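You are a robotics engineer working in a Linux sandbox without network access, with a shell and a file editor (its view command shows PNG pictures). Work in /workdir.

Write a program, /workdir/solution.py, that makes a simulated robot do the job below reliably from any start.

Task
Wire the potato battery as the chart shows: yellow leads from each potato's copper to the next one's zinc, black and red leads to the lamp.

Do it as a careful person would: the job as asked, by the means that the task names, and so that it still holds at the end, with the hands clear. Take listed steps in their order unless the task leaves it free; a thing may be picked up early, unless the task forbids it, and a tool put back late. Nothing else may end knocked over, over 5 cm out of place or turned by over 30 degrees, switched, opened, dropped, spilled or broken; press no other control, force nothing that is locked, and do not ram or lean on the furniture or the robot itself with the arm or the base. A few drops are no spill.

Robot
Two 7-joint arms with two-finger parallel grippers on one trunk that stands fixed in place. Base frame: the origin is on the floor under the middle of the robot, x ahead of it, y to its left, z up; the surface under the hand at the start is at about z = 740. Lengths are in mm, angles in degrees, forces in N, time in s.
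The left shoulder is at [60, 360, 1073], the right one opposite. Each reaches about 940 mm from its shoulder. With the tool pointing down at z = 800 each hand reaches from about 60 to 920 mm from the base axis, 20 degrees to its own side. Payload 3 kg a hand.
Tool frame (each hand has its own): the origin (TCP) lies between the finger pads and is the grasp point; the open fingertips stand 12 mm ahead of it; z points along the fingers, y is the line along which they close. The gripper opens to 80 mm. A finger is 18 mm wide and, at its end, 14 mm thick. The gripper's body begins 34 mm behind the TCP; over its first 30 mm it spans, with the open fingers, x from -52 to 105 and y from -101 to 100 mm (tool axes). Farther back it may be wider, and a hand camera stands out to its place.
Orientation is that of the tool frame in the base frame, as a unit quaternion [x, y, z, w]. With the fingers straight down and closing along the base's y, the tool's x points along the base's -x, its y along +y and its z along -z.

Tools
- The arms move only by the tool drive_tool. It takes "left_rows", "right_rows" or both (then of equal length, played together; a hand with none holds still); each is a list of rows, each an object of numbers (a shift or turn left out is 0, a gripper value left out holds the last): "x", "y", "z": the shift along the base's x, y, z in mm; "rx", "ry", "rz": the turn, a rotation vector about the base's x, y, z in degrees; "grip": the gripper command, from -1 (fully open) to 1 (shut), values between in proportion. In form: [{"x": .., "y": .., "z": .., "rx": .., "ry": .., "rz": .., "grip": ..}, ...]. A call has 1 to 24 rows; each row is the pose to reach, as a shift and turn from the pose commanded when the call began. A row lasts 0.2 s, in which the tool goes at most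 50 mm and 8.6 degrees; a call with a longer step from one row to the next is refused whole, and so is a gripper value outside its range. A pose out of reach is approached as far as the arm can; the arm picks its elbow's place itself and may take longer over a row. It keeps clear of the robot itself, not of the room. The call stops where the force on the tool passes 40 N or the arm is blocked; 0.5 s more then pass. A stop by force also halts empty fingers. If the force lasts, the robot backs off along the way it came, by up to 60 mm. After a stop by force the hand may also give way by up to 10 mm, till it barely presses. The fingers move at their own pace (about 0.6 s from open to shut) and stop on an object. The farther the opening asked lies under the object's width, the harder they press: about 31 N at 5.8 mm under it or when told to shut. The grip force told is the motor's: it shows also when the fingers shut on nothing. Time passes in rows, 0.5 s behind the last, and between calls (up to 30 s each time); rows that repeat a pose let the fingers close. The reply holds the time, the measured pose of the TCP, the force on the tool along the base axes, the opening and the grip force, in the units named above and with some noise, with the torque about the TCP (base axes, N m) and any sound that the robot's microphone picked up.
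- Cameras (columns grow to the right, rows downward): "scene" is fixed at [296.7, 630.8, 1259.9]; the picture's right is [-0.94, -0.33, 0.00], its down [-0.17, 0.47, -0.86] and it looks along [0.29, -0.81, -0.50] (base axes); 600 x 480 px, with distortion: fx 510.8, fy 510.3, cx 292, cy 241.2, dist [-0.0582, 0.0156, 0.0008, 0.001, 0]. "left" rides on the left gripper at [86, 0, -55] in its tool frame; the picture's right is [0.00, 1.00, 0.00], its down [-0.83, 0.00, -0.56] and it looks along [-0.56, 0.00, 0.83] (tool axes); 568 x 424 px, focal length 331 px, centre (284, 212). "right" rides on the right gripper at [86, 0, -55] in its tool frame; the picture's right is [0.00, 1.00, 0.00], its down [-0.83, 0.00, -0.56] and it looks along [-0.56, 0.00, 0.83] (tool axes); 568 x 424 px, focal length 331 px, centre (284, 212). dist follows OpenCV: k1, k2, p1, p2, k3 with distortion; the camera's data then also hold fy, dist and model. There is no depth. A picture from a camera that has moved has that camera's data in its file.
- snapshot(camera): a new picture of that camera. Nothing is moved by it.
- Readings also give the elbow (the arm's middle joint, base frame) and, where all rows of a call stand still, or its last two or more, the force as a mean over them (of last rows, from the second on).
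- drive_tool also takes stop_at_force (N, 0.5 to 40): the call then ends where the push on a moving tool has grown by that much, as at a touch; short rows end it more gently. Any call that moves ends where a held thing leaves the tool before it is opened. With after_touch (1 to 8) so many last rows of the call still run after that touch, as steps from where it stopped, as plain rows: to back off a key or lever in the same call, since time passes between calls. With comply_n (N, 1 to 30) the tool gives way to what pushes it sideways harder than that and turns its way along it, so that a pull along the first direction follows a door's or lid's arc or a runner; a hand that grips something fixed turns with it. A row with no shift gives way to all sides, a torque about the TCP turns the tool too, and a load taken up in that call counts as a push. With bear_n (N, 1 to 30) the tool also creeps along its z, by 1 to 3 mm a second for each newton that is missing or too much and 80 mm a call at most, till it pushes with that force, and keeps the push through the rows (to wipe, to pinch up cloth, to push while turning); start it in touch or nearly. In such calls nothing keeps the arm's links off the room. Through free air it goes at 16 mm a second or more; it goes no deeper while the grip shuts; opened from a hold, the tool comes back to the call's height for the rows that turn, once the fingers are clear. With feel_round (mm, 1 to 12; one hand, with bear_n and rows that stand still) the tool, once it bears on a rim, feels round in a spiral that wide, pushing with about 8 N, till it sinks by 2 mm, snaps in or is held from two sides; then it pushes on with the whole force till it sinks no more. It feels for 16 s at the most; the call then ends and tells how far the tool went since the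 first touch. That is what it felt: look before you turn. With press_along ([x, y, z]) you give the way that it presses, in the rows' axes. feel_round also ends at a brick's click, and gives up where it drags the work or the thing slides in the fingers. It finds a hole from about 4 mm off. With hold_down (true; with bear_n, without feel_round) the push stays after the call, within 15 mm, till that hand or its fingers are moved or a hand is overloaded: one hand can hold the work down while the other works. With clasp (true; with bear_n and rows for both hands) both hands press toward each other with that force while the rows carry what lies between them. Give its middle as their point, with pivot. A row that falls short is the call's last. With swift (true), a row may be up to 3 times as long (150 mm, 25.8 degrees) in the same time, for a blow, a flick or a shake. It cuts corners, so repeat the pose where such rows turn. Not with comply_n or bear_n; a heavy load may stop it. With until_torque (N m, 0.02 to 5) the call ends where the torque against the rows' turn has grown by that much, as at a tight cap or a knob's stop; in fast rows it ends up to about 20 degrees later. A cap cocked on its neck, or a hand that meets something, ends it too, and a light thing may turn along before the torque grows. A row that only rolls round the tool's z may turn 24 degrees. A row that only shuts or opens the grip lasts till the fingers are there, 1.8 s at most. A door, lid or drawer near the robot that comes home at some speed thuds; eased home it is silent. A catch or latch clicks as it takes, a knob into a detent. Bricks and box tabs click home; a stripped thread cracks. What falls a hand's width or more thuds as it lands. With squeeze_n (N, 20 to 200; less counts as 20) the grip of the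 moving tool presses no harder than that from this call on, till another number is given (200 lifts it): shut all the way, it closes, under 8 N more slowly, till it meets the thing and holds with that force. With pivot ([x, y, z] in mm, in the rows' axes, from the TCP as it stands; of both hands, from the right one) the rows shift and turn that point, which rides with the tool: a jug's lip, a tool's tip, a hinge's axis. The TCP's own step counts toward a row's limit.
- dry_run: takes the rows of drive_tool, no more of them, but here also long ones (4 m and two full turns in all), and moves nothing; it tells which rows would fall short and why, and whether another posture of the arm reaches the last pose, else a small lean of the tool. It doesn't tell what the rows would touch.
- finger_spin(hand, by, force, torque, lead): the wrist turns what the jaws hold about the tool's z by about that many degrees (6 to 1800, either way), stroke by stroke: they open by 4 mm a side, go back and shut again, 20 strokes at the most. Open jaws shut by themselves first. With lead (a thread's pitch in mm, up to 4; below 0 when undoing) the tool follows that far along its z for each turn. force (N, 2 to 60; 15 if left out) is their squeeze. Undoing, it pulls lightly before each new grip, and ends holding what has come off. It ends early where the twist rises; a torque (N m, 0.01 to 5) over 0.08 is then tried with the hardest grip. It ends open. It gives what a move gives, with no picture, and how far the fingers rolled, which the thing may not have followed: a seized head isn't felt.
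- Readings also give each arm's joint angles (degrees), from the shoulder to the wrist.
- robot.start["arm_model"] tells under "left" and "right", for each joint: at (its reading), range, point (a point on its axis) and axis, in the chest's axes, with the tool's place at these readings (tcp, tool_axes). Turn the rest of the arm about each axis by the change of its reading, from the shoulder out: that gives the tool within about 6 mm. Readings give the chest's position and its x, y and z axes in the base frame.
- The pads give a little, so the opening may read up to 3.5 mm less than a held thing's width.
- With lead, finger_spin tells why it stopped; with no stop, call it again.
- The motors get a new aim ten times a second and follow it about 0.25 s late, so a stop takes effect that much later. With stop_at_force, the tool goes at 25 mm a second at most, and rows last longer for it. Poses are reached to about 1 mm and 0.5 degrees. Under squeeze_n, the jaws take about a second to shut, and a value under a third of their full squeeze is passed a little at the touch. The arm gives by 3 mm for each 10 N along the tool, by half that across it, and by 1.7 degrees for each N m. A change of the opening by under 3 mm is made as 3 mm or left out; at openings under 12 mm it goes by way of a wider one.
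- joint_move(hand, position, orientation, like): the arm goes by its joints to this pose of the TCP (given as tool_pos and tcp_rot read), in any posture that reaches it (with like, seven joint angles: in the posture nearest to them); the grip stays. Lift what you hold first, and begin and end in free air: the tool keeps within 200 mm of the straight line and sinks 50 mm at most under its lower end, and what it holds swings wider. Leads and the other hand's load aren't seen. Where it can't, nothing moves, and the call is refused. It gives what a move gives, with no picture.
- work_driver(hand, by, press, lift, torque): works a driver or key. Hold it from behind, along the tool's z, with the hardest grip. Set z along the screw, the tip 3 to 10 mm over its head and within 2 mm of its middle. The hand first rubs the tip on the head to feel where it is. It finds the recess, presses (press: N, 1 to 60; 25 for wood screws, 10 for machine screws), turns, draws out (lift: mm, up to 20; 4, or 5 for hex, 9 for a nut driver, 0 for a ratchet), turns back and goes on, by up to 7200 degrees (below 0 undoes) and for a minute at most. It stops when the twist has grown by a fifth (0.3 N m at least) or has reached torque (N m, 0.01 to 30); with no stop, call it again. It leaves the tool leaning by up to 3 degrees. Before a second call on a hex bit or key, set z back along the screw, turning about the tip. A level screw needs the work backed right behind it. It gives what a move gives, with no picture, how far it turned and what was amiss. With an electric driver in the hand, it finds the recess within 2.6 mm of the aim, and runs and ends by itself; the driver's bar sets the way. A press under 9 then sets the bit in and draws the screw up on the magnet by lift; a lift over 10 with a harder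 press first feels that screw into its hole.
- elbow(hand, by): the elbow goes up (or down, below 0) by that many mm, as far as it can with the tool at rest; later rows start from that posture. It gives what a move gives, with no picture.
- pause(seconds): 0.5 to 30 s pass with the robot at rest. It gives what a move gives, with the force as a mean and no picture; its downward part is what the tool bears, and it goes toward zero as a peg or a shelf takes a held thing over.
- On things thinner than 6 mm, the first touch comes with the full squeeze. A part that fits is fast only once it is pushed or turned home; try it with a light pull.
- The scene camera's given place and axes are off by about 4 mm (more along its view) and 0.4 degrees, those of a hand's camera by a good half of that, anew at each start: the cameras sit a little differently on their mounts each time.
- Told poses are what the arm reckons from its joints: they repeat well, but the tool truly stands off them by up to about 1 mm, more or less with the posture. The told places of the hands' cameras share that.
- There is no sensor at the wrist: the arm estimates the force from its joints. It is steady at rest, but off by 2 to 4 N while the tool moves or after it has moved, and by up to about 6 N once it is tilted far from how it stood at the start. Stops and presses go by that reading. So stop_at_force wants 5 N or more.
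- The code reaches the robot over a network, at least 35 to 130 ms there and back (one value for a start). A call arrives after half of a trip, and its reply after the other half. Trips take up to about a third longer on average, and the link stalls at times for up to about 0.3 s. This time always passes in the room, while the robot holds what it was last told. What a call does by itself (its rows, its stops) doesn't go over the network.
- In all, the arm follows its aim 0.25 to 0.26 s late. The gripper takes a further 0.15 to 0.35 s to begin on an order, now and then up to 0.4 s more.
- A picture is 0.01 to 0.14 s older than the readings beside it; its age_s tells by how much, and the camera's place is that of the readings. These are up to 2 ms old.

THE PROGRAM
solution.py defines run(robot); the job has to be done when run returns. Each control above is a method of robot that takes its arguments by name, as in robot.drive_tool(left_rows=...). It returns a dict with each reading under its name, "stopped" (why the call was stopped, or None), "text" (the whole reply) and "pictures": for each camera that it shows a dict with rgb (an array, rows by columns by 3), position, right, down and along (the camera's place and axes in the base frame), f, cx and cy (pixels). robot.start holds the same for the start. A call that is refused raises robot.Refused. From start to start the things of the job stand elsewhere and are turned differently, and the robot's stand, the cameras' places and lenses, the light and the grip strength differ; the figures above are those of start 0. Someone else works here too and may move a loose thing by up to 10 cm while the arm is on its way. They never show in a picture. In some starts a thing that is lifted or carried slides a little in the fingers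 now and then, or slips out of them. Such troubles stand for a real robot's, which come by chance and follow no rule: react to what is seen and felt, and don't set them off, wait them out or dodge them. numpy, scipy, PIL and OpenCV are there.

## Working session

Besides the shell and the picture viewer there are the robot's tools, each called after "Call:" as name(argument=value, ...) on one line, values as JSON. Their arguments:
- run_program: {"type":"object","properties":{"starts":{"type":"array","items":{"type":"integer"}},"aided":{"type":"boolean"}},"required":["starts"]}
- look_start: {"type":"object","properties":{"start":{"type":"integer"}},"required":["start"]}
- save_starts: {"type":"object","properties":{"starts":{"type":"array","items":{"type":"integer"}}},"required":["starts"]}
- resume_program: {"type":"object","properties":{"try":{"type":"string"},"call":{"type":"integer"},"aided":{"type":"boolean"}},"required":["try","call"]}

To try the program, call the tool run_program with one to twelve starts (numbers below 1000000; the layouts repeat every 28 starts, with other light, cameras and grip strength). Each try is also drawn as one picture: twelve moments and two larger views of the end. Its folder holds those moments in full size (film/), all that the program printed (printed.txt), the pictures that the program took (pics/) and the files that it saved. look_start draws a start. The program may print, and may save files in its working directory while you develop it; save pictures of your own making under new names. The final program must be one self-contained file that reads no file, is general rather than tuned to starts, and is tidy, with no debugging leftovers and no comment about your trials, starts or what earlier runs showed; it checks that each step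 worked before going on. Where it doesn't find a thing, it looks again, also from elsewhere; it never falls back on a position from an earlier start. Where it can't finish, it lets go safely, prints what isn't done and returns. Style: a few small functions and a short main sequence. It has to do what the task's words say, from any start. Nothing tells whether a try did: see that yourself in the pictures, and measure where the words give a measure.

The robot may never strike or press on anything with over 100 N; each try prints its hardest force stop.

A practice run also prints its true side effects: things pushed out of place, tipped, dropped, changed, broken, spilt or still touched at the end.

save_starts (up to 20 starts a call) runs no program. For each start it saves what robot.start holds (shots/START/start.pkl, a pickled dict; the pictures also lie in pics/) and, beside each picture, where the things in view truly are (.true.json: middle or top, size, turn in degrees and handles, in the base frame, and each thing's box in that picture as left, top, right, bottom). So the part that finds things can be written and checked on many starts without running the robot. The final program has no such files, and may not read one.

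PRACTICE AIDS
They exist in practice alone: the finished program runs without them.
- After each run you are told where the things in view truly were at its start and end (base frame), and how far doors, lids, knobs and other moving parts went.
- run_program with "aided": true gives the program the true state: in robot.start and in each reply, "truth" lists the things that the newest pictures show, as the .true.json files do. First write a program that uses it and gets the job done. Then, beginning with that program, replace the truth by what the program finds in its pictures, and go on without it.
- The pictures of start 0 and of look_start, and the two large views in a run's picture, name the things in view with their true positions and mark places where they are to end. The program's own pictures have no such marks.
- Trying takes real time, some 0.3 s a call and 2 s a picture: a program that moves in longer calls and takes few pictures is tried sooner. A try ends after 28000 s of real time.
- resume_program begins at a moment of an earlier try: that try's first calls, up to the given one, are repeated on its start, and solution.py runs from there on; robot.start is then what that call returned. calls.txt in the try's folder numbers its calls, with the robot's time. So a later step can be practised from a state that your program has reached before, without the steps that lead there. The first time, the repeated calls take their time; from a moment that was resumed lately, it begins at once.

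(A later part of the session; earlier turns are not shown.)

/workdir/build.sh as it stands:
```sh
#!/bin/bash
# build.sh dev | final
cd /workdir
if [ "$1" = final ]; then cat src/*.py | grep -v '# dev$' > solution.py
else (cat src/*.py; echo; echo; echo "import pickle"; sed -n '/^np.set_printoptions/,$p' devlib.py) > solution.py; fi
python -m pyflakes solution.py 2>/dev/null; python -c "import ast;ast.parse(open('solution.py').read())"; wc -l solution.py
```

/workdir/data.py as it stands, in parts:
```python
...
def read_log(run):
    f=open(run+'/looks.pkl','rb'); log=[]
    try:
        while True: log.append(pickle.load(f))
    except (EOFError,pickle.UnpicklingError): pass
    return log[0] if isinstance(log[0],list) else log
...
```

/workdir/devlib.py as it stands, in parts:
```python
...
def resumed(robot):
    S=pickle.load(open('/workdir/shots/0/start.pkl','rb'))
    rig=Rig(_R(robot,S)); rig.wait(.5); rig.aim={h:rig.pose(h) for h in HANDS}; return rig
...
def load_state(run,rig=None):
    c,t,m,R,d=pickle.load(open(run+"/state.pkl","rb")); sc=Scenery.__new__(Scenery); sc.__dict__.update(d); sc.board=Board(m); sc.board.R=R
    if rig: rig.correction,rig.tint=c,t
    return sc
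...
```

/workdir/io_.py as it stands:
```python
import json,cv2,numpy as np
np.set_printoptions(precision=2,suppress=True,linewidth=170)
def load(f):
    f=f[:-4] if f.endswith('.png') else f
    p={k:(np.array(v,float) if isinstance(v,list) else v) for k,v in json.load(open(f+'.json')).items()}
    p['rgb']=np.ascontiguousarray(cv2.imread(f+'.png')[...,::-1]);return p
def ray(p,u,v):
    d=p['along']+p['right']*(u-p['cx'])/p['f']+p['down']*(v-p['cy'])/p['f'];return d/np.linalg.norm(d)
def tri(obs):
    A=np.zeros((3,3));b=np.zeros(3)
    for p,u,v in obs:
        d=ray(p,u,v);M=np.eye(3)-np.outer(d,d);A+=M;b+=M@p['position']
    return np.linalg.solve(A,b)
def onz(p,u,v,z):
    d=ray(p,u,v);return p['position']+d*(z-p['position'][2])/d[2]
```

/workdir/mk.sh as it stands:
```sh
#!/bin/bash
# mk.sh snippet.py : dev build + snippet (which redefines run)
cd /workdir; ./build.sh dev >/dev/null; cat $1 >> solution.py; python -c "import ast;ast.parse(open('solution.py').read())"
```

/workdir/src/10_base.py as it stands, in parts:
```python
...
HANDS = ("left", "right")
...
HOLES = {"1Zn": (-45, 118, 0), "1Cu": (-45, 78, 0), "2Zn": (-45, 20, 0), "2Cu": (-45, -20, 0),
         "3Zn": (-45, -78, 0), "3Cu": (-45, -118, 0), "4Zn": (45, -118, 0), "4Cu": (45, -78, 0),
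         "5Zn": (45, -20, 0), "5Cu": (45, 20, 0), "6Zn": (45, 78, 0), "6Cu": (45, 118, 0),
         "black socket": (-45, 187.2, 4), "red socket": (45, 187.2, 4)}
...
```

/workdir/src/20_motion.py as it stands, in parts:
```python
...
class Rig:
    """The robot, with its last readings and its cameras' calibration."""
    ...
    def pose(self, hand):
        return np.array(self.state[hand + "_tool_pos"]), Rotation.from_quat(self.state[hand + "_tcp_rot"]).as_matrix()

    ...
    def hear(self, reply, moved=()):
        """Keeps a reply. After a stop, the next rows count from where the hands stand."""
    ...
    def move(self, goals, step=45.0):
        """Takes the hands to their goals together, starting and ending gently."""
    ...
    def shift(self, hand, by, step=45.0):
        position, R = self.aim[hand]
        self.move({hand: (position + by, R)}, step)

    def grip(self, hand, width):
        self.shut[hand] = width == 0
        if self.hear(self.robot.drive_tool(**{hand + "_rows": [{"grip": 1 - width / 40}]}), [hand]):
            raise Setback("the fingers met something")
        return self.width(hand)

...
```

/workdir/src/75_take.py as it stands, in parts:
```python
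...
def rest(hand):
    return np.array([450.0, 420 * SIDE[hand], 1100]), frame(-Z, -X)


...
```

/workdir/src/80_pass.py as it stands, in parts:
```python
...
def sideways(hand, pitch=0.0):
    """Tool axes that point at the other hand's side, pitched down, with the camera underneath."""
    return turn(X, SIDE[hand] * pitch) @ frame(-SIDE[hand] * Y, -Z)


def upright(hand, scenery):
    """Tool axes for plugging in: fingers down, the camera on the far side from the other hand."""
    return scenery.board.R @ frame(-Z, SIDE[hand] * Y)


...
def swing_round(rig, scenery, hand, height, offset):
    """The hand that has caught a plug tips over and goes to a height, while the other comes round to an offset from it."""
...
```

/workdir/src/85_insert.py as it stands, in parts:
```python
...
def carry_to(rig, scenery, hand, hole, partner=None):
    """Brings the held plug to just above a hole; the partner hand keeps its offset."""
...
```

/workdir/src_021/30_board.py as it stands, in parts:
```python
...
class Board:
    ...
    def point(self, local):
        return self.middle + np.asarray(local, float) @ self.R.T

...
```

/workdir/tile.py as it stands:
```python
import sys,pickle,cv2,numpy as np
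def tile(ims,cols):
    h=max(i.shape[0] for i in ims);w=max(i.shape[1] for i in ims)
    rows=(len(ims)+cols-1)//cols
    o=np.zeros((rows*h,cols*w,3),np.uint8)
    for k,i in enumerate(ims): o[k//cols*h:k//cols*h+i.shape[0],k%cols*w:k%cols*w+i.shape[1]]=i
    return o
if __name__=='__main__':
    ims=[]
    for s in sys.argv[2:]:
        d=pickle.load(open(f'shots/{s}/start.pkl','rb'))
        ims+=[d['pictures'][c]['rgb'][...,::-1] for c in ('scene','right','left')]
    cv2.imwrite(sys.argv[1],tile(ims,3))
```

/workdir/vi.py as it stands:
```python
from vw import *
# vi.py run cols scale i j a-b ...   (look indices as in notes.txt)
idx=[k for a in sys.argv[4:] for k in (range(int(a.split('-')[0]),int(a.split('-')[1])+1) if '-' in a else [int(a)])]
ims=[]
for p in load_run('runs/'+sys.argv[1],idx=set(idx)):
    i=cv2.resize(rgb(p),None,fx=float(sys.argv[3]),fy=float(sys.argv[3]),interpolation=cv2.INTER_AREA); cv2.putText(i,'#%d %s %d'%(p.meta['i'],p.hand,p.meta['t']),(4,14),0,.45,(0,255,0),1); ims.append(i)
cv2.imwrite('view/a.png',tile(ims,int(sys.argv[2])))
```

```bash
cd /workdir && python sm.py 026 102 103 105 106 107 108 109 110 | cut -c1-330; cat vw.py ed.py
```

```text
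026_start102 
 93#53 yR [100 -127 -20] 2Zn 1Cu 
 360#111 yR [-8 133 -6] [STOP stopped in row 4 (right hand): the force on the tool changed] [#114 lead got caught or slipped a] 
 458#137 yR [-160 -163 -19] 3Zn 2Cu 
 729#195 yR [-155 56 -18] [#218 reach] [#220 reach] [#220 SOUND heard: thud] [#220 SOUND heard: thud] 
 930#241 yR cop[0 -48 -13] [#264 reach] [#266 reach] [#266 SOUND heard: thud] [#266 SOUND heard: thud] 
 1122#287 yR [75 51 17] [#307 reach] [#309 reach] [#309 SOUND heard: thud] 
 1305#330 yR cop[120 30 -37] [#353 reach] [#355 reach] [#355 SOUND heard: thud] 
 1503#376 yR [70 -9 3] [#396 reach] [#398 reach] [#398 SOUND heard: thud] [#400 SOUND heard: thud] 
 1683#419 yR cop[-89 -154 -14] [#439 reach] [#441 reach] [#441 SOUND heard: thud] [#441 SOUND heard: thud] 
 1861#462 yR cop[46 47 5] [#482 reach] [#484 reach] [#484 SOUND heard: thud] [#484 SOUND heard: thud] 
 2046#505 yR cop[55 106 6] [#528 reach] [#530 reach] [#530 SOUND heard: thud] [#530 SOUND heard: thud] 
 2242#551 yR [117 -171 -14] 3Cu 4Zn 
 2513#609 yR [-75 276 -15] [#634 reach] [#636 reach] [#636 SOUND heard: thud] [#636 SOUND heard: thud] 
 2698#657 yR [150 -339 -17] [#685 reach] 
 2917#708 yR cop[-38 423 -41] 5Zn ns 4Cu 
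 3211#769 yR cop[68 -69 6] [#770 fingers missed their aim (th] 
 3278#793 yR [-123 368 -41] [#794 fingers missed their aim (th] 
 3352#817 yR [79 -58 3] [#818 fingers missed their aim (th] [#841 no way was found to take hol] 
 3468#864 yR [133 119 -37] [#865 lead is no longer where it w] 
 3528#888 yR [130 117 -38] [#889 fingers missed their aim (th] 
 3598#912 yR [73 -106 19] 6Zn 5Cu 
 3855#970 bR [-86 326 -41] 1Zn black 
 4100#1020 rL [87 218 -14] red 6Cu(3m) [#1088 END 14]
026_start103 
 96#53 yL [-99 -38 -18] 2Zn 1Cu 
 368#111 yR [87 -196 -12] 3Zn 2Cu 
 622#166 yL [-98 1 -0] [STOP stopped in row 5 (left hand): the force on the tool changed ] [#169 lead got caught or slipped a] 
 715#192 yL [-172 -123 -20] 4Zn 3Cu 
 979#247 yL [-153 303 -43] 4Cu 5Zn 
 1267#305 yL [-183 212 -41] [#311 another lead hangs on this o] 
 1396#334 yL [153 391 -41] [#340 another lead hangs on this o] 
 1524#363 yL [-152 94 -42] [#369 another lead hangs on this o] 
 1652#392 yL [150 335 -42] [#398 another lead hangs on this o] 
 1782#421 yL [132 343 -41] [#427 another lead hangs on this o] 
 1909#450 yL [134 351 -42] [#456 another lead hangs on this o] 
 2039#479 yL [-7 -36 -11] [STOP stopped in row 3 (left hand): the force on the tool changed ] [#482 lead got caught or slipped a] 
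 2131#505 yL [134 360 -41] [#506 fingers missed their aim (th] [#508 SOUND heard: thud] 
 2205#529 yL [133 344 -41] [#535 another lead hangs on this o] 
 2338#558 yL [149 361 -42] [#559 fingers missed their aim (th] 
 2412#582 yL [110 459 -41] [#588 another lead hangs on this o] 
 2541#611 yL [148 360 -42] [STOP stopped in row 4 (left hand): the force on the tool changed ] [#612 hand met something above lea] 
 2607#635 yL [149 357 -43] [#641 another lead hangs on this o] 
 2739#664 yL [144 429 -42] [#665 fingers missed their aim (th] 
 2812#688 yL [139 426 -41] [#694 another lead hangs on this o] 
 2941#717 yL [143 356 -41] [#723 another lead hangs on this o] 
 3070#746 yL [162 416 -41] [#747 fingers missed their aim (th] 
 3141#770 yL [94 221 -15] [#776 another lead hangs on this o] 
 3271#799 yL [158 416 -41] [#805 another lead hangs on this o] 
 3398#828 yL [139 371 -42] [#829 fingers missed their aim (th] [#852 no way was found to take hol] [#875 no way was found to take hol] 
 3565#898 yL [153 364 -41] [#899 fingers missed their aim (th] [#901 END 8]
026_start105 
 91#53 yR [70 -218 -13] 1Cu 2Zn 
 367#114 yR [27 -170 -15] 3Zn(2m) ns 2Cu 
 669#179 yR [102 -216 -11] 3Cu 4Zn 
 925#234 yL cop[46 333 -41] 4Cu 5Zn 
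 1220#299 yR [68 -39 2] [STOP stopped in row 2 (right hand): the force on the tool changed] [#302 lead got caught or slipped a] 
 1303#325 yR [-144 -280 -18] 6Zn 5Cu 
 1580#386 bL [-110 375 -20] 1Zn black 
 1837#439 rL [-100 232 -30] red 6Cu [#494 END 14]
026_start106 
 91#53 yR [-68 -182 -18] 2Zn 1Cu 
 360#112 yL [-107 -180 -38] [#112 reach] [#114 reach] 
 426#135 yR [-98 173 -15] 2Cu 3Zn 
 693#193 yR cop[65 -301 -41] 4Zn 3Cu 
 946#248 yL [-86 -56 -6] [STOP stopped in row 4 (left hand): the force on the tool changed ] [#251 lead got caught or slipped a] 
 1042#274 yL [-151 -27 -21] [#277 reach] [#279 reach] [#279 SOUND heard: thud, thud] [#279 reach] 
 1138#300 yL [-158 -185 -22] [#300 reach] [#302 reach] 
 1197#323 yR [-153 -122 -33] 4Cu(1m) 5Zn 
 1462#386 yR [35 -182 -42] 6Zn 5Cu 
 1717#447 bL [42 395 -44] [#460 plug has slid too far in fin] 
 1879#483 bR [63 189 5] [#495 no plug was seen hanging cle] [#497 -1.0025 is not number from -] [#497 -1.0025 is not number from -] 
 1990#518 bR [-52 -389 -23] 1Zn black 
 2244#571 rR [-188 263 -44] 6Cu red [#629 END 14]
026_start107 
 90#53 yR [114 -194 -13] 1Cu 2Zn 
 353#111 yL cop[126 228 -41] 3Zn 2Cu 
 611#169 yR [-99 45 -19] [STOP stopped in row 9 (right hand): the force on the tool changed] [#170 hand met something above lea] 
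 678#193 yR [-109 -11 -15] 4Zn 3Cu 
 939#251 yR [-0 -116 -12] [STOP stopped in row 4 (right hand): the force on the tool changed] [#254 lead got caught or slipped a] 
 1020#277 yL [-110 -149 -18] [#277 reach] [#279 reach] 
 1078#300 yR [-10 -316 -41] [#313 reach] 
 1232#336 yR [-71 430 -39] [#336 reach] [#338 reach] 
 1293#359 yR [-69 444 -35] [#359 reach] [#361 reach] 
 1357#382 yR [-62 457 -29] [#382 reach] [#384 reach] 
 1417#405 yR [-48 469 -25] [#405 reach] [#407 reach] [#428 no way was found to take hol] [#451 no way was found to take hol] 
 1579#474 yL [-151 -145 -27] [#474 reach] [#476 reach] 
 1641#497 yR [-125 -183 -16] 4Cu 5Zn 
 1903#558 yL [-8 478 -38] 5Cu(1m) 6Zn 
 2181#619 bL [-104 386 -44] 1Zn black 
 2430#670 rL [-173 133 -32] ns red 6Cu [#730 END 14]
026_start108 
 92#53 yL [-101 -86 -23] [#56 SOUND heard: thud] 2Zn 1Cu 
 348#108 yR cop[-19 -284 -41] 3Zn 2Cu 
 619#166 yL [-103 -147 -21] [#166 reach] 
 679#189 yL cop[-155 -104 -41] [#189 reach] 
 737#212 yR [-90 -171 -14] [#228 SOUND heard: thud] 4Zn 3Cu 
 1002#273 yL [-99 -13 -8] [STOP stopped in row 4 (left hand): the force on the tool changed ] [#276 lead got caught or slipped a] 
 1098#299 yL [-167 -232 -7] [#299 reach] [#301 reach] 
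 1162#322 yL [-176 -247 -16] [#322 reach] [#324 reach] [#324 WITHDRAW left] 
 1236#345 yL [-196 -153 -10] [#348 reach] [#350 reach] [#350 SOUND heard: thud, thud] [#350 reach] 
 1329#371 yL [-99 -179 -37] 5Zn 4Cu 
 1603#429 yL [190 327 -44] 5Cu 6Zn 
 1860#484 bR [-98 382 -35] [#484 reach] [#486 reach] 
 1928#507 bL [-71 325 -44] [STOP stopped in row 4 (left hand): the force on the tool changed ] [#508 hand met something above lea] 
 2007#531 bL [-79 394 -43] black 1Zn 
 2266#584 rL [-33 379 -40] 6Cu red [#642 END 14]
026_start109 
 93#53 yL cop[-134 26 -41] ns 2Zn [#82 SOUND heard: thud] 1Cu 
 382#111 yR cop[-2 -87 1] [#112 fingers missed their aim (th] 
 458#135 yL [2 -43 8] 3Zn 2Cu 
 732#196 yL [-1 328 -44] [#215 no plug was seen hanging cle] 
 901#238 yR cop[-52 -452 -41] 4Zn 3Cu(1m) 
 1189#303 yR [3 -16 -20] [STOP stopped in row 6 (right hand): the force on the tool changed] [#306 lead got caught or slipped a] 
 1278#329 yR [-102 -296 -20] 4Cu 5Zn 
 1533#384 yR [75 -304 -23] 6Zn 5Cu 
 1805#443 bL [-69 317 -46] 1Zn black 
 2067#493 rL [-179 131 -41] 6Cu(1m) red [#554 END 14]
026_start110 
 98#53 yR zin[-14 -203 -8] 1Cu 2Zn 
 383#111 yR cop[-169 -36 -41] 3Zn 2Cu 
 662#169 yR [-104 -227 -12] 3Cu 4Zn 
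 937#227 yR [102 -322 -16] 4Cu 5Zn 
 1208#283 yL [-9 386 -44] [#302 no plug was seen hanging cle] 
 1382#325 yR cop[-51 -438 -41] 6Zn 5Cu(1m) 
 1693#391 bR [-79 -182 -12] [#392 lead is no longer where it w] 
 1757#415 bL [-175 337 -43] 1Zn black 
 2030#465 rL [-206 233 -46] red 6Cu(3m) [#529 END 14]
from data import *
from tile import tile
def label(p,s):
    i=cv2.resize(rgb(p),None,fx=s,fy=s,interpolation=cv2.INTER_AREA if s<1 else cv2.INTER_CUBIC); cv2.putText(i,p.file.split('start')[1].split('/')[0]+' '+p.meta['tag']+' '+os.path.basename(p.file)[:-4],(4,14),0,.42,(0,255,0),1); return i
if __name__=='__main__':
    # vw.py cols scale regex runs...
    import re
    ims=[label(p,float(sys.argv[2])) for r in sys.argv[4:] for p in load_run(r,lambda t:re.match(sys.argv[3],t))]
    print(len(ims)); cv2.imwrite('view/a.png',tile(ims,int(sys.argv[1])))
def sub(f,a,b,n=1):
    f=f if '/' in f or f.endswith('.py') else __import__('glob').glob('/workdir/src/%s_*.py'%f)[0]
    s=open(f).read(); assert s.count(a)>=1,(f,a); open(f,'w').write(s.replace(a,b) if n==0 else s.replace(a,b,n))
def between(f,a,b,new):
    f=f if '/' in f or f.endswith('.py') else __import__('glob').glob('/workdir/src/%s_*.py'%f)[0]
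    s=open(f).read(); i=s.index(a); j=s.index(b,i) if b else len(s); open(f,'w').write(s[:i]+new+s[j:])
```

```bash
cd /workdir && ls runs/026_start102; head -5 runs/026_start102/calls.txt | cut -c1-300; df -h /workdir | tail -1; nproc; free -m
```

```text
calls.txt
film
film.png
jobs.pkl
looks.pkl
notes.txt
pics
printed.txt
solution.py
state.pkl
1 2.3 s drive_tool
2 2.4 s snapshot
3 2.5 s snapshot
4 4.3 s drive_tool
5 4.4 s snapshot
/dev/vda        252G  6.1G   76G   8% /
2
               total        used        free      shared  buff/cache   available
Mem:            3984         321        3707          13         160        3663
Swap:              0           0           0
```

```bash
cd /workdir && grep -n -B6 -A6 '#218' runs/026_start102/notes.txt | cut -c1-200 | head -40; python - <<'E'
from data import *
log=read_log('runs/026_start102')
for i in range(208,222):
    m=log[i]; print(i,m['t'],m['hand'],m['width'],*[(m['poses'][h][0].round(),m['poses'][h][1][:,2].round(2),m['poses'][h][1][:,0].round(2)) for h in HANDS])
sc=load_state('runs/026_start102'); print(sc.board.middle)
E
```

```text
74- 823 #208 behind 0.74 0.64 [-13.5 -0.47 -0.33] -0.01 
75- 832 #208 taken 11.9 [-2.3 -0 8.2] -0 [0 0 0]
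76- 846 #211 hang copper 0.89 [13 9 -273] 17 [48, 0, 0]
77- 852 #214 near copper 0.84 0.65 [-0.27 -0.02 -0.96] [-0.95 0.14 0.27] 
78- 852 #214 spin -80
79- 863 #217 near copper 0.75 0.66 [-0.08 0.27 -0.96] [-0.03 -0.96 -0.26] 
80: 878 #218 STOP reach [1 -2 -1.2] [-1.9 0.8 1.3]
81: 878 #218 SETBACK a move fell short (out of reach)
82- 879 #220 STOP reach [0.7 -0.5 0.2] [-0.3 0.4 0.4]
83- 879 #220 SETBACK a move fell short (out of reach)
84- 880 #220 SOUND heard: thud
85- 894 #220 SOUND heard: thud
86- 930 #241 drift [0.5 -1.1 0.2] [0.6 0.5 0]
87- 930 #241 stands 1Cu 0.94 0
208 822.7 right 36.0 (array([ 578.,  -55., 1260.]), array([ 0.  , -0.64, -0.76]), array([ 0.  ,  0.76, -0.64])) (array([ 578., -116., 1313.]), array([-0.  ,  0.77, -0.64]), array([0.  , 0.64, 0.77]))
209 842.2 left 80.1 (array([ 580.,  150., 1040.]), array([-0.01, -1.  , -0.  ]), array([ 0.,  0., -1.])) (array([ 581.,  -68., 1331.]), array([-0.,  0., -1.]), array([-0., -1., -0.]))
210 844.3 left 80.1 (array([ 511.,  149., 1040.]), array([-0.  , -1.  , -0.01]), array([ 0.  ,  0.01, -1.  ])) (array([ 581.,  -68., 1331.]), array([-0.,  0., -1.]), array([-0., -1., -0.]))
211 846.0 left 80.1 (array([ 651.,  150., 1040.]), array([-0.01, -1.  , -0.  ]), array([ 0.,  0., -1.])) (array([ 581.,  -69., 1331.]), array([-0.,  0., -1.]), array([-0., -1., -0.]))
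212 848.7 left 80.1 (array([ 593.,   15., 1057.]), array([-0.  , -1.  , -0.01]), array([ 0.  ,  0.01, -1.  ])) (array([ 581.,  -68., 1331.]), array([-0.,  0., -1.]), array([-0., -1., -0.]))
213 850.5 left 80.1 (array([ 549.,   14., 1058.]), array([-0.  , -1.  , -0.01]), array([ 0.  ,  0.01, -1.  ])) (array([ 581.,  -68., 1331.]), array([-0.,  0., -1.]), array([-0., -1., -0.]))
214 851.8 left 80.1 (array([ 638.,   14., 1057.]), array([-0.01, -1.  , -0.  ]), array([ 0.,  0., -1.])) (array([ 581.,  -68., 1332.]), array([-0.,  0., -1.]), array([-0., -1., -0.]))
215 860.5 left 80.1 (array([ 593.,   15., 1058.]), array([-0.  , -1.  , -0.01]), array([ 0.  ,  0.01, -1.  ])) (array([ 581.,  -48., 1331.]), array([-0., -0., -1.]), array([-0.99, -0.17,  0.  ]))
216 861.5 left 80.1 (array([ 547.,   15., 1058.]), array([-0., -1., -0.]), array([ 0.,  0., -1.])) (array([ 581.,  -48., 1331.]), array([-0., -0., -1.]), array([-0.99, -0.17,  0.  ]))
217 863.0 left 80.1 (array([ 638.,   15., 1058.]), array([-0., -1., -0.]), array([ 0.,  0., -1.])) (array([ 581.,  -48., 1332.]), array([-0., -0., -1.]), array([-0.99, -0.17,  0.  ]))
218 869.5 left 11.9 (array([ 593.,  -50., 1044.]), array([-0.02, -0.96, -0.26]), array([-0.08,  0.27, -0.96])) (array([ 581.,  -48., 1331.]), array([-0., -0., -1.]), array([-0.99, -0.17,  0.  ]))
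219 878.1 left 11.9 (array([ 601., -169., 1092.]), array([-0.  , -0.64, -0.76]), array([ 0.  ,  0.76, -0.64])) (array([ 601., -337.,  959.]), array([ 0., -0., -1.]), array([-0., -1., -0.]))
220 878.1 right 11.9 (array([ 601., -169., 1092.]), array([-0.  , -0.64, -0.76]), array([ 0.  ,  0.76, -0.64])) (array([ 601., -337.,  959.]), array([ 0., -0., -1.]), array([-0., -1., -0.]))
221 904.5 left 79.8 (array([425., 199., 989.]), array([-0.24,  0.  , -0.97]), array([-0.97, -0.  ,  0.24])) (array([ 426., -231.,  989.]), array([-0.25, -0.  , -0.97]), array([-0.97,  0.  ,  0.25]))
[ 555.47 -220.97  787.95]
```

```bash
cd /workdir && python vi.py 026_start102 4 0.6 214-221
```

```text
(no output)
```

View /workdir/view/a.png

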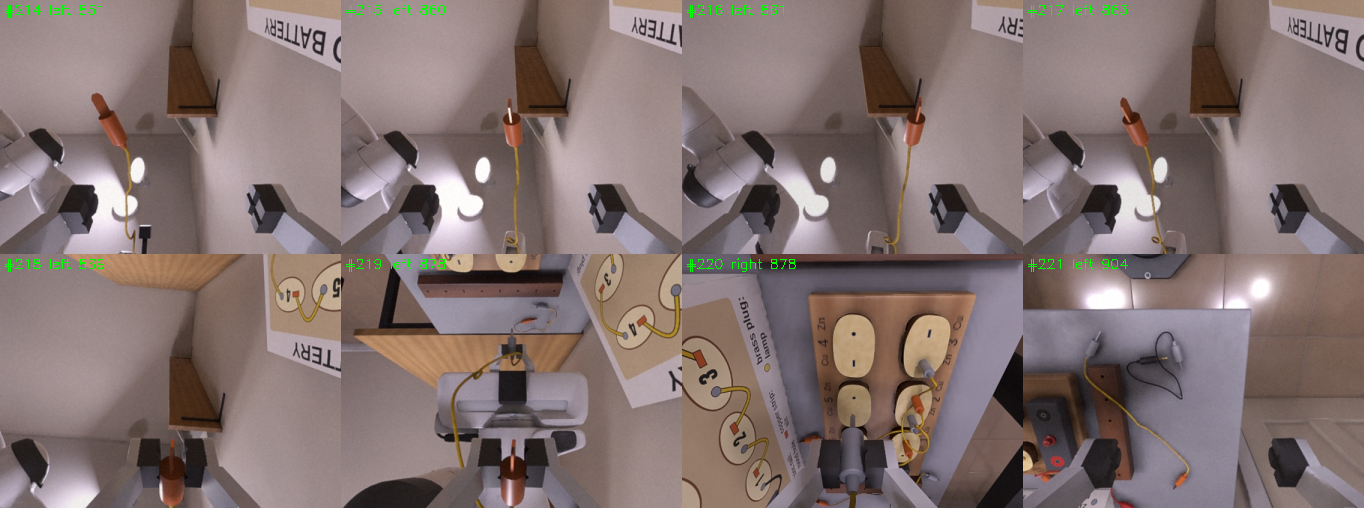

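```bash
cd /workdir && cat > sn1.py <<'E'

def run(robot):
    rig=Rig(robot); sc=load_state('/workdir/runs/026_start102')
    def show(tag):
        print(tag,rig.state['stopped'],[l[:300] for l in rig.state['text'].split('\n') if 'reach' in l or 'short' in l or 'keep' in l],*[np.round(rig.state[h+'_joint angles']) for h in HANDS],rig.state['left_elbow'])
    rig.move({h:rest(h) for h in HANDS})
    rig.move({'right':(np.array([581.,-48,1331]),upright('right',sc))})
    rig.move({'left':(np.array([593.,150,1044]),sideways('left'))})
    rig.move({'left':(np.array([593.,-50,1044]),sideways('left'))})
    rig.has_plug=lambda h:True
    swing_round(rig,sc,'left',380,-150*Y-130*Z); show('swung')
    try: carry_to(rig,sc,'right',sc.board.point(HOLES['4Zn']),'left')
    except Setback as e: print(e)
    show('carried'); print(rig.state['text'][:1500])
    print(rig.pose('left')[0],rig.pose('right')[0])
    r=robot.dry_run(left_rows=[dict(y=-20,z=-110)]); print(r['text'][:800]); print({k:v for k,v in r.items() if k not in('text','pictures')})
E
./mk.sh sn1.py
```

```text
(no output)
```

Call:
run_program(starts=[102])

```text
start 102: the program ran to its end; ended at 21 s after 10 calls; force stops 0; side effects: none; picture: runs/027_start102/film.png
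truly, at the start (base frame, mm): black lead middle [453.0, 144.0, 752.0]; black lamp plug middle [434.0, 131.0, 746.0], turned -173.0 degrees; zinc nail plug middle [428.0, 174.0, 746.0], turned 105.0 degrees; red lead middle [664.0, -17.0, 757.0]; red lamp plug middle [769.0, 55.0, 746.0], turned -35.0 degrees; copper strip plug middle [691.0, -100.0, 747.0], turned -33.0 degrees; yellow lead middle [548.0, 104.0, 754.0]; copper strip plug middle [694.0, 170.0, 746.0], turned -125.0 degrees; zinc nail plug middle [408.0, 41.0, 746.0], turned -124.0 degrees; yellow lead middle [535.0, -355.0, 764.0]; copper strip plug middle [685.0, -314.0, 746.0], turned 1.0 degrees; zinc nail plug middle [388.0, -376.0, 746.0], turned -165.0 degrees; yellow lead middle [393.0, -233.0, 754.0]; copper strip plug middle [381.0, -188.0, 746.0], turned 153.0 degrees; zinc nail plug middle [398.0, -286.0, 746.0], turned -61.0 degrees; yellow lead middle [417.0, -298.0, 755.0]
truly, at the end (base frame, mm): black lead middle [453.0, 144.0, 752.0]; black lamp plug middle [434.0, 131.0, 746.0], turned -173.0 degrees; zinc nail plug middle [428.0, 174.0, 746.0], turned 105.0 degrees; red lead middle [664.0, -17.0, 757.0]; red lamp plug middle [769.0, 55.0, 746.0], turned -35.0 degrees; copper strip plug middle [691.0, -100.0, 747.0], turned -33.0 degrees; yellow lead middle [548.0, 104.0, 754.0]; copper strip plug middle [694.0, 170.0, 746.0], turned -125.0 degrees; zinc nail plug middle [408.0, 41.0, 746.0], turned -124.0 degrees; yellow lead middle [535.0, -355.0, 764.0]; copper strip plug middle [685.0, -314.0, 746.0], turned 1.0 degrees; zinc nail plug middle [388.0, -376.0, 746.0], turned -165.0 degrees; yellow lead middle [393.0, -233.0, 754.0]; copper strip plug middle [381.0, -188.0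, 746.0], turned 153.0 degrees; zinc nail plug middle [398.0, -286.0, 746.0], turned -61.0 degrees; yellow lead middle [417.0, -298.0, 755.0]
swung None [] [ 70.  14. -43. 104.  55.  56. -89.] [  7.   7.  10. 123.  -2.  50. -72.] [160.0, 250.1, 1363.8]
carried None [] [ 66.  40. -32.  88.  72.  49. -92.] [ -1.  20.   3. 129.  -2.  31. -86.] [202.9, 143.9, 1271.0]
t: 20.8
left_tool_pos: [601.0, -189.0, 978.0]
left_tcp_rot: [0.664, 0.664, -0.242, 0.242]
left_contact_force: [1.7, -1.3, 1.4]
left_torque: [-0.04, -0.03, -0.18]
left_grip_width: 80.1
left_grasp_force: 0.1
left_joint angles: [66.2, 39.7, -32.0, 88.1, 71.9, 49.2, -91.8]
left_elbow: [202.9, 143.9, 1271.0]
right_tool_pos: [600.8, -339.0, 848.0]
right_tcp_rot: [0.708, -0.706, 0.0, 0.0]
right_contact_force: [-1.3, 1.0, 2.2]
right_torque: [-0.2, -0.09, 0.03]
right_grip_width: 80.1
right_grasp_force: 0.1
right_joint angles: [-1.1, 19.9, 3.2, 129.2, -2.2, 30.9, -86.3]
right_elbow: [244.9, -359.1, 1342.0]
left joints allow a turn about the tool's z of: [110.0, -30.0]
right joints allow a turn about the tool's z of: [220.0, -160.0]
chest position: [0.2, -0.2, 1073.0]
chest axes: [[1.0, 0.0, -0.0001], [0.0, 1.0, 0.0001], [0.0001, -0.0001, 1.0]]
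[ 601. -189.  978.] [ 600.8 -339.   848. ]
every row is in reach
{'stopped': None, 'every row is in reach': ''}
```

```bash
cd /workdir && awk '$2>868 && $2<881' runs/026_start102/calls.txt; cat > sn1.py <<'E'

def run(robot):
    print(robot.start['text'][:1500])
    rig=resumed(robot)
    r=robot.dry_run(left_rows=[dict(y=-20,z=-110)]); print(r['text'][:800])
    r=robot.dry_run(right_rows=[dict(z=-110)]); print(r['text'][:800])
E
./mk.sh sn1.py
```

```text
648 868.3 s drive_tool
649 869.5 s drive_tool
650 869.5 s snapshot
651 872.5 s drive_tool
652 874.1 s drive_tool
653 876.1 s drive_tool
654 878.1 s drive_tool
655 878.2 s snapshot
656 878.3 s snapshot
657 879.3 s drive_tool
658 880.5 s drive_tool
```

Call:
resume_program(try="026_start102", call=654)

```text
start 102: the program ran to its end; ended at 879 s after 3 calls; force stops 0; side effects: pb lead yellow21 a is still touched; pb lead yellow21 b is still touched; picture: runs/028_start102/film.png
truly, at the start (base frame, mm): black lead middle [453.0, 144.0, 752.0]; black lamp plug middle [434.0, 131.0, 746.0], turned -173.0 degrees; zinc nail plug middle [428.0, 174.0, 746.0], turned 105.0 degrees; red lead middle [664.0, -17.0, 757.0]; red lamp plug middle [769.0, 55.0, 746.0], turned -35.0 degrees; copper strip plug middle [691.0, -100.0, 747.0], turned -33.0 degrees; yellow lead middle [548.0, 104.0, 754.0]; copper strip plug middle [694.0, 170.0, 746.0], turned -125.0 degrees; zinc nail plug middle [408.0, 41.0, 746.0], turned -124.0 degrees; yellow lead middle [535.0, -355.0, 764.0]; copper strip plug middle [685.0, -314.0, 746.0], turned 1.0 degrees; zinc nail plug middle [388.0, -376.0, 746.0], turned -165.0 degrees; yellow lead middle [393.0, -233.0, 754.0]; copper strip plug middle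 [381.0, -188.0, 746.0], turned 153.0 degrees; zinc nail plug middle [398.0, -286.0, 746.0], turned -61.0 degrees; yellow lead middle [417.0, -298.0, 755.0]
truly, at the end (base frame, mm): black lead middle [453.0, 144.0, 752.0]; black lamp plug middle [434.0, 131.0, 746.0], turned -173.0 degrees; zinc nail plug middle [428.0, 174.0, 746.0], turned 105.0 degrees; red lead middle [664.0, -17.0, 757.0]; red lamp plug middle [769.0, 55.0, 746.0], turned -35.0 degrees; copper strip plug middle [691.0, -100.0, 747.0], turned -33.0 degrees; yellow lead middle [548.0, 104.0, 754.0]; copper strip plug middle [694.0, 170.0, 746.0], turned -125.0 degrees; zinc nail plug middle [408.0, 41.0, 746.0], turned -124.0 degrees; yellow lead middle [550.0, -132.0, 806.0]; copper strip plug middle [510.0, -144.0, 795.0], turned -89.0 degrees; zinc nail plug middle [510.0, -202.0, 795.0], turned 96.0 degrees; yellow lead middle [580.0, -250.0, 1039.0]; zinc nail plug middle [601.0, -335.0, 945.0], turned 28.0 degrees; yellow lead middle [507.0, -217.0, 810.0]; copper strip plug middle [510.0, -242.0, 796.0], turned 90.0 degrees
t: 878.1
left_tool_pos: [601.0, -169.1, 1092.6]
left_tcp_rot: [0.665, 0.663, -0.243, 0.242]
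left_contact_force: [1.0, -2.0, -1.2]
left_torque: [-0.03, 0.12, -0.2]
left_grip_width: 11.9
left_grasp_force: 38.4
left_joint angles: [163.6, -67.0, -94.3, 88.7, -50.4, 49.3, -26.0]
left_elbow: [364.9, 363.8, 1191.0]
left hand out of reach, approached as far as the arm can: row 5 (row 5: joint 1 at its end (1 is at the shoulder); short by 19.0 mm and 0.0 degrees)
right_tool_pos: [601.2, -337.2, 959.4]
right_tcp_rot: [-0.706, 0.708, -0.001, 0.001]
right_contact_force: [-1.9, 0.8, 1.3]
right_torque: [-0.05, 0.09, -0.02]
right_grip_width: 11.9
right_grasp_force: 38.8
right_joint angles: [-41.9, 10.1, 44.9, 127.2, -9.9, 46.0, -80.5]
right_elbow: [183.0, -392.1, 1373.9]
left joints allow a turn about the tool's z of: [180.0, -140.0]
right joints allow a turn about the tool's z of: [200.0, -160.0]
chest position: [0.2, -0.2, 1073.0]
chest axes: [[1.0, -0.0001, -0.0001], [0.0001, 1.0, 0.0001], [0.0001, -0.0001, 1.0]]
left hand would fall short: row 1 (row 1: joint 1 at its end (1 is at the shoulder); short by 100.0 mm and 0.0 degrees; another posture of the arm reaches the last pose)
every row is in reach
```

```bash
cd /workdir && grep -h 'STOP reach' runs/026_start106/notes.txt | head -3;  awk '$2>358 && $2<372' runs/026_start106/calls.txt; grep -h 'STOP reach' runs/026_start104/notes.txt | head -3; grep -h 'STOP reach' runs/026_start100/notes.txt | head -3; cat > sn1.py <<'E'

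def run(robot):
    print(robot.start['text'][:1500])
E
./mk.sh sn1.py; python - <<'E'
from data import *
for s,i in ((106,113),(107,278),(107,314),(107,337),(108,167),(108,300),(108,349),(108,485),(106,278),(102,686)):
    log=read_log('runs/026_start%d'%s); m=log[i]
    print(s,i,m['t'],*[(m['poses'][h][0].round(),m['poses'][h][1][:,2].round(2),m['poses'][h][1][:,0].round(2)) for h in HANDS])
E
```

```text
 383 #112 STOP reach [-2.9 13.1 1.1] [2.1 -12.6 0.8]
 389 #114 STOP reach [-4.5 15.3 -3.7] [2.8 -14.7 4.6]
1088 #277 STOP reach [-0.8 -0.3 -0.1] [-0.1 1.1 -0.1]
298 360.3 s drive_tool
1725 #437 STOP reach [0.1 -0.9 0.8] [-0.1 -0.7 1.2]
1727 #439 STOP reach [0.2 -0.9 0.9] [0.4 -0.8 2]
3561 #1004 STOP reach [1.8 -0.1 0] [-0.7 -0.6 1.4]
1208 #305 STOP reach [0 0.2 0.4] [0.9 -1 0]
1215 #307 STOP reach [-0.2 0 0.4] [0.9 -1.1 0]
1272 #328 STOP reach [-0.4 0.4 0.2] [0.7 -0.5 -1]
106 113 382.6 (array([ 400., -230., 1062.]), array([ 0.01, -0.02, -1.  ]), array([-0.94, -0.33,  0.  ])) (array([ 450., -424., 1100.]), array([ 0.  ,  0.01, -1.  ]), array([-1.,  0.,  0.]))
107 278 1040.6 (array([ 362., -204., 1066.]), array([-0.01,  0.  , -1.  ]), array([-1.  ,  0.05,  0.01])) (array([ 451., -419., 1101.]), array([-0.01,  0.  , -1.  ]), array([-1.  ,  0.  ,  0.01]))
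107 314 1165.0 (array([ 495.,  -93., 1256.]), array([-0.01, -0.64, -0.77]), array([ 0.02,  0.77, -0.64])) (array([ 504., -330., 1240.]), array([ 0.  ,  0.02, -1.  ]), array([-0.02, -1.  , -0.02]))
107 337 1251.2 (array([ 450.,  421., 1100.]), array([-0.,  0., -1.]), array([-1.  ,  0.01,  0.  ])) (array([ 388.,  209., 1064.]), array([ 0.,  0., -1.]), array([-0.1 , -0.99, -0.  ]))
108 167 637.8 (array([ 370., -100., 1068.]), array([ 0.  ,  0.01, -1.  ]), array([-0.63,  0.78,  0.  ])) (array([ 451., -421., 1100.]), array([-0., -0., -1.]), array([-1.,  0.,  0.]))
108 300 1118.3 (array([ 293., -276., 1063.]), array([ 0.,  0., -1.]), array([0.56, 0.83, 0.  ])) (array([ 450., -420., 1101.]), array([-0., -0., -1.]), array([-1.  ,  0.01, -0.  ]))
108 349 1281.6 (array([ 335., -224., 1149.]), array([ 0., -0., -1.]), array([-1.  ,  0.09, -0.  ])) (array([ 451., -420., 1102.]), array([ 0.,  0., -1.]), array([-1.  ,  0.01,  0.  ]))
108 485 1883.2 (array([ 451.,  419., 1100.]), array([-0., -0., -1.]), array([-1.  ,  0.01,  0.  ])) (array([ 370.,  212., 1066.]), array([-0.,  0., -1.]), array([-0.9 ,  0.45,  0.  ]))
106 278 1088.5 (array([ 378., -135., 1215.]), array([ 0.,  0., -1.]), array([-0.16,  0.99,  0.  ])) (array([ 450., -420., 1100.]), array([ 0.,  0., -1.]), array([-1.,  0.,  0.]))
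102 686 2843.6 (array([ 584.,  -59., 1118.]), array([ 0.01, -0.65, -0.76]), array([-0.  ,  0.76, -0.65])) (array([ 586., -221.,  985.]), array([ 0., -0., -1.]), array([ 0., -1.,  0.]))
```

```bash
cd /workdir && cat > sn1.py <<'E'

def run(robot):
    rig=resumed(robot)
    def show(tag):
        print(tag,rig.state['t'],rig.state['stopped'],[l[:300] for l in rig.state['text'].split('\n') if 'reach' in l or 'short' in l or 'keep' in l],*[np.round(rig.state[h+'_joint angles']) for h in HANDS],rig.state['left_elbow'])
    rig.grip('left',80); rig.grip('right',80)
    rig.shift('left',300*Y+50*Z); show('aside'); rig.move({h:rest(h) for h in HANDS}); show('rest')
    rig.hear(robot.elbow(hand='left',by=300)); show('elbow'); print(rig.state['text'][-400:],rig.pose('left')[0])
    rig.hear(robot.elbow(hand='right',by=300)); show('elbow'); print(rig.pose('right')[0])
    rig.aim={h:rig.pose(h) for h in HANDS}
    for p,yaw in (((400,-260,1060),20),((370,-130,1060),-50),((330,-130,1060),-50),((378,-135,1260),-80),((290,-100,1060),0),((260,0,1060),0),((260,0,1060),90),((260,0,1060),-90),((260,100,760),-90),((260,100,760),180),((260,100,760),0)):
        d=np.array(p)-rig.aim['left'][0]
        r=robot.dry_run(left_rows=[dict(x=d[0],y=d[1],z=d[2],rz=yaw)]); print(p,yaw,r['text'][:260])
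E
./mk.sh sn1.py
```

```text
(no output)
```

Call:
resume_program(try="026_start102", call=654)

```text
start 102: the program ran to its end; ended at 892 s after 18 calls; force stops 0; side effects: none; picture: runs/029_start102/film.png
truly, at the start (base frame, mm): black lead middle [453.0, 144.0, 752.0]; black lamp plug middle [434.0, 131.0, 746.0], turned -173.0 degrees; zinc nail plug middle [428.0, 174.0, 746.0], turned 105.0 degrees; red lead middle [664.0, -17.0, 757.0]; red lamp plug middle [769.0, 55.0, 746.0], turned -35.0 degrees; copper strip plug middle [691.0, -100.0, 747.0], turned -33.0 degrees; yellow lead middle [548.0, 104.0, 754.0]; copper strip plug middle [694.0, 170.0, 746.0], turned -125.0 degrees; zinc nail plug middle [408.0, 41.0, 746.0], turned -124.0 degrees; yellow lead middle [535.0, -355.0, 764.0]; copper strip plug middle [685.0, -314.0, 746.0], turned 1.0 degrees; zinc nail plug middle [388.0, -376.0, 746.0], turned -165.0 degrees; yellow lead middle [393.0, -233.0, 754.0]; copper strip plug middle [381.0, -188.0, 746.0], turned 153.0 degrees; zinc nail plug middle [398.0, -286.0, 746.0], turned -61.0 degrees; yellow lead middle [417.0, -298.0, 755.0]
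truly, at the end (base frame, mm): black lead middle [453.0, 144.0, 752.0]; black lamp plug middle [434.0, 131.0, 746.0], turned -173.0 degrees; zinc nail plug middle [428.0, 174.0, 746.0], turned 105.0 degrees; red lead middle [664.0, -17.0, 757.0]; red lamp plug middle [769.0, 55.0, 746.0], turned -35.0 degrees; copper strip plug middle [691.0, -100.0, 747.0], turned -33.0 degrees; yellow lead middle [548.0, 104.0, 754.0]; copper strip plug middle [694.0, 170.0, 746.0], turned -125.0 degrees; zinc nail plug middle [408.0, 41.0, 746.0], turned -124.0 degrees; yellow lead middle [550.0, -132.0, 806.0]; copper strip plug middle [510.0, -144.0, 795.0], turned -89.0 degrees; zinc nail plug middle [510.0, -202.0, 795.0], turned 96.0 degrees; yellow lead middle [581.0, -298.0, 796.0]; copper strip plug middle [541.0, -173.0, 774.0], turned -11.0 degrees; zinc nail plug middle [605.0, -329.0, 794.0], turned 30.0 degrees; yellow lead middle [507.0, -217.0, 810.0]
aside 884.8 None [] [118. -72. -75. 115. -44.  63. -39.] [-42.  10.  45. 127. -10.  46. -80.] [266.8, 585.2, 1187.9]
rest 888.4 None [] [ 59. -54. -54. 140. -42.  82.  28.] [-50. -35.  36. 142.  21.  70. -27.] [1.0, 591.1, 1297.1]
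elbow 890.1 None ['left hand out of reach, approached as far as the arm can: row 1'] [ 18. -31. -24. 142. -13.  67.   3.] [-50. -35.  36. 142.  21.  70. -27.] [-24.2, 421.0, 1383.0]
_pos: [450.2, -420.0, 1099.8]
right_tcp_rot: [-0.002, 1.0, 0.001, -0.004]
right_contact_force: [0.0, 1.6, 0.9]
right_torque: [-0.21, 0.1, -0.04]
right_grip_width: 80.1
right_grasp_force: 0.0
right_joint angles: [-49.5, -35.0, 35.6, 141.6, 20.8, 69.8, -27.0]
right_elbow: [15.1, -233.2, 1370.1]
chest position: [0.1, -0.2, 1073.0]
chest axes: [[1.0, 0.0, 0.0], [0.0, 1.0, 0.0001], [0.0, -0.0001, 1.0]] [ 449.6  419.4 1100.2]
elbow 891.4 None ['right hand out of reach, approached as far as the arm can: row 1'] [ 18. -31. -24. 142. -13.  67.   3.] [-31. -30.  20. 142.  10.  67. -18.] [-24.2, 421.9, 1383.0]
[ 450.2 -420.  1099.8]
(400, -260, 1060) 20 left hand would fall short: row 1 (row 1: the arm would meet the other arm; short by 37.0 mm and 1.0 degrees; no clear posture reaches the last pose from here; it does with the tool turned by [-14.0, -5.0, 0.0] degrees about the base axes)
(370, -130, 1060) -50 every row is in reach
(330, -130, 1060) -50 every row is in reach
(378, -135, 1260) -80 every row is in reach
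(290, -100, 1060) 0 every row is in reach
(260, 0, 1060) 0 every row is in reach
(260, 0, 1060) 90 every row is in reach
(260, 0, 1060) -90 every row is in reach
(260, 100, 760) -90 every row is in reach
(260, 100, 760) 180 left hand would fall short: row 1 (row 1: joint 7 at its end (1 is at the shoulder); short by 126.0 mm and 45.0 degrees; another posture of the arm reaches the last pose)
(260, 100, 760) 0 every row is in reach
```

```bash
cd /workdir && ls shots | head -40 | tr '\n' ' '; python - <<'E'
import cv2,glob
from tile import tile
fs=sorted(glob.glob('shots/*/pics/*scene.png'),key=lambda f:int(f.split('/')[1]))
ims=[]
for f in fs:
    i=cv2.resize(cv2.imread(f),None,fx=.42,fy=.42,interpolation=cv2.INTER_AREA); cv2.putText(i,f.split('/')[1],(3,14),0,.5,(0,255,0),1); ims.append(i)
cv2.imwrite('view/a.png',tile(ims[:28],7))
E
```

```text
0 1 10 11 12 13 14 15 16 17 18 19 2 20 21 22 23 24 25 26 27 28 29 3 4 5 6 7 8 9 
```

View /workdir/view/a.png

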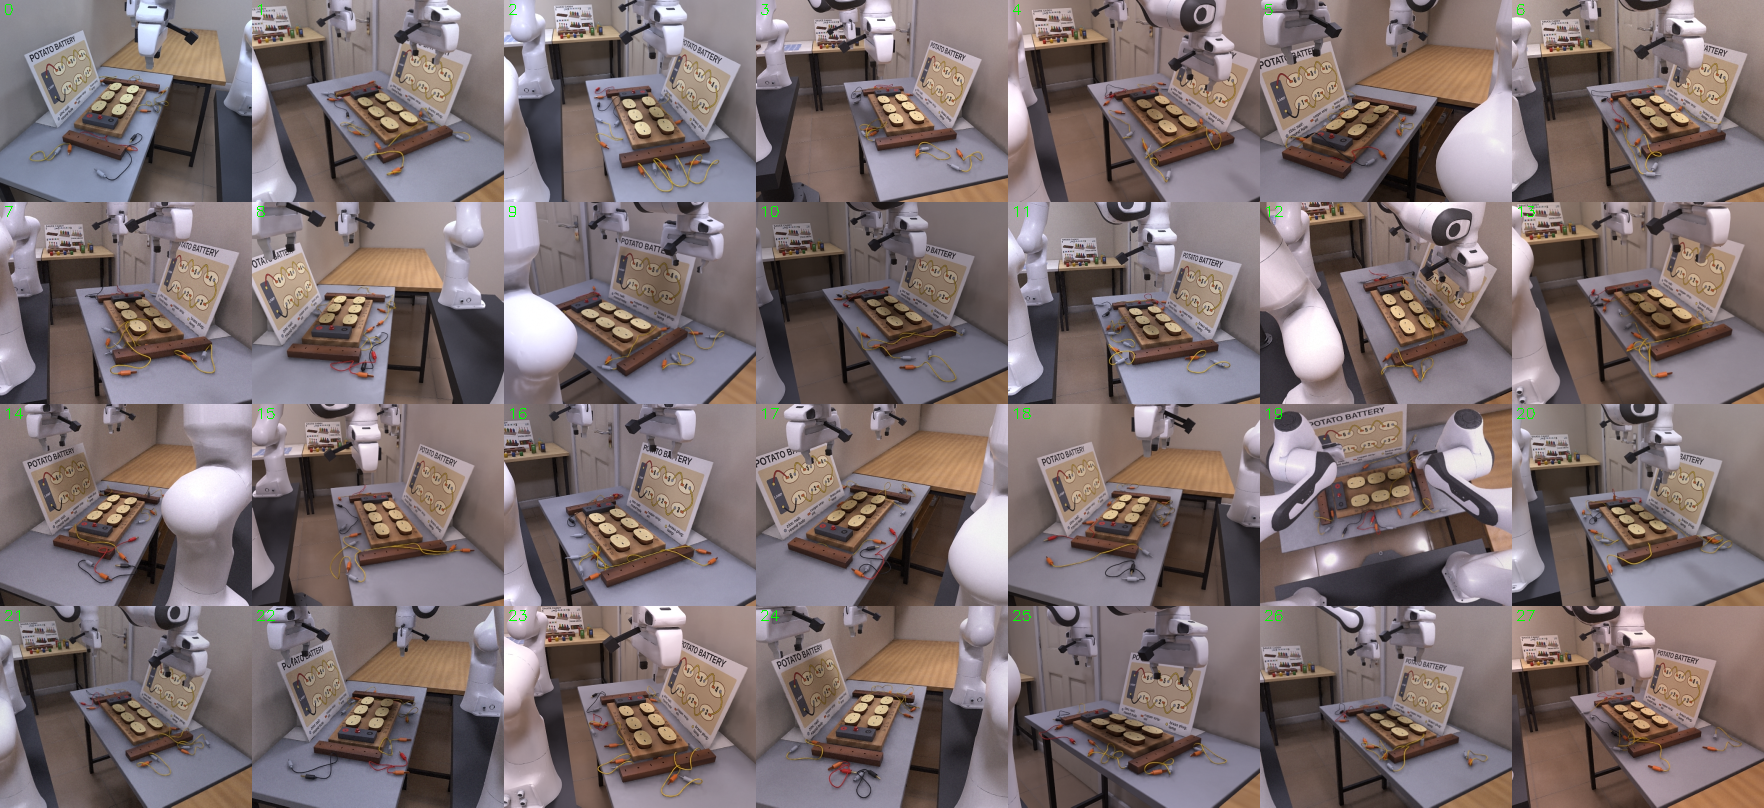

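```bash
cd /workdir && grep -n 'hang ' runs/026_start103/notes.txt | tail -14 | cut -c1-160; python vi.py 026_start103 4 0.75 306-310 335-339 364 367
```

```text
112:1118 #271 hang zinc 0.87 [2 -14 -271] 16 zinc 0.79 [-17 -25 -8] 29 [79, 0, 0]
143:1321 #311 hang [0, 108, 0]
156:1451 #340 hang [0, 98, 0]
169:1579 #369 hang [0, 0, 71]
182:1710 #398 hang [0, 106, 0]
195:1837 #427 hang [0, 105, 0]
208:1967 #456 hang [0, 86, 0]
248:2265 #535 hang [0, 84, 0]
273:2468 #588 hang [0, 0, 92]
299:2668 #641 hang [0, 103, 0]
324:2869 #694 hang [0, 94, 0]
337:2998 #723 hang [0, 93, 0]
362:3201 #776 hang [0, 0, 95]
375:3328 #805 hang [0, 82, 0]
```

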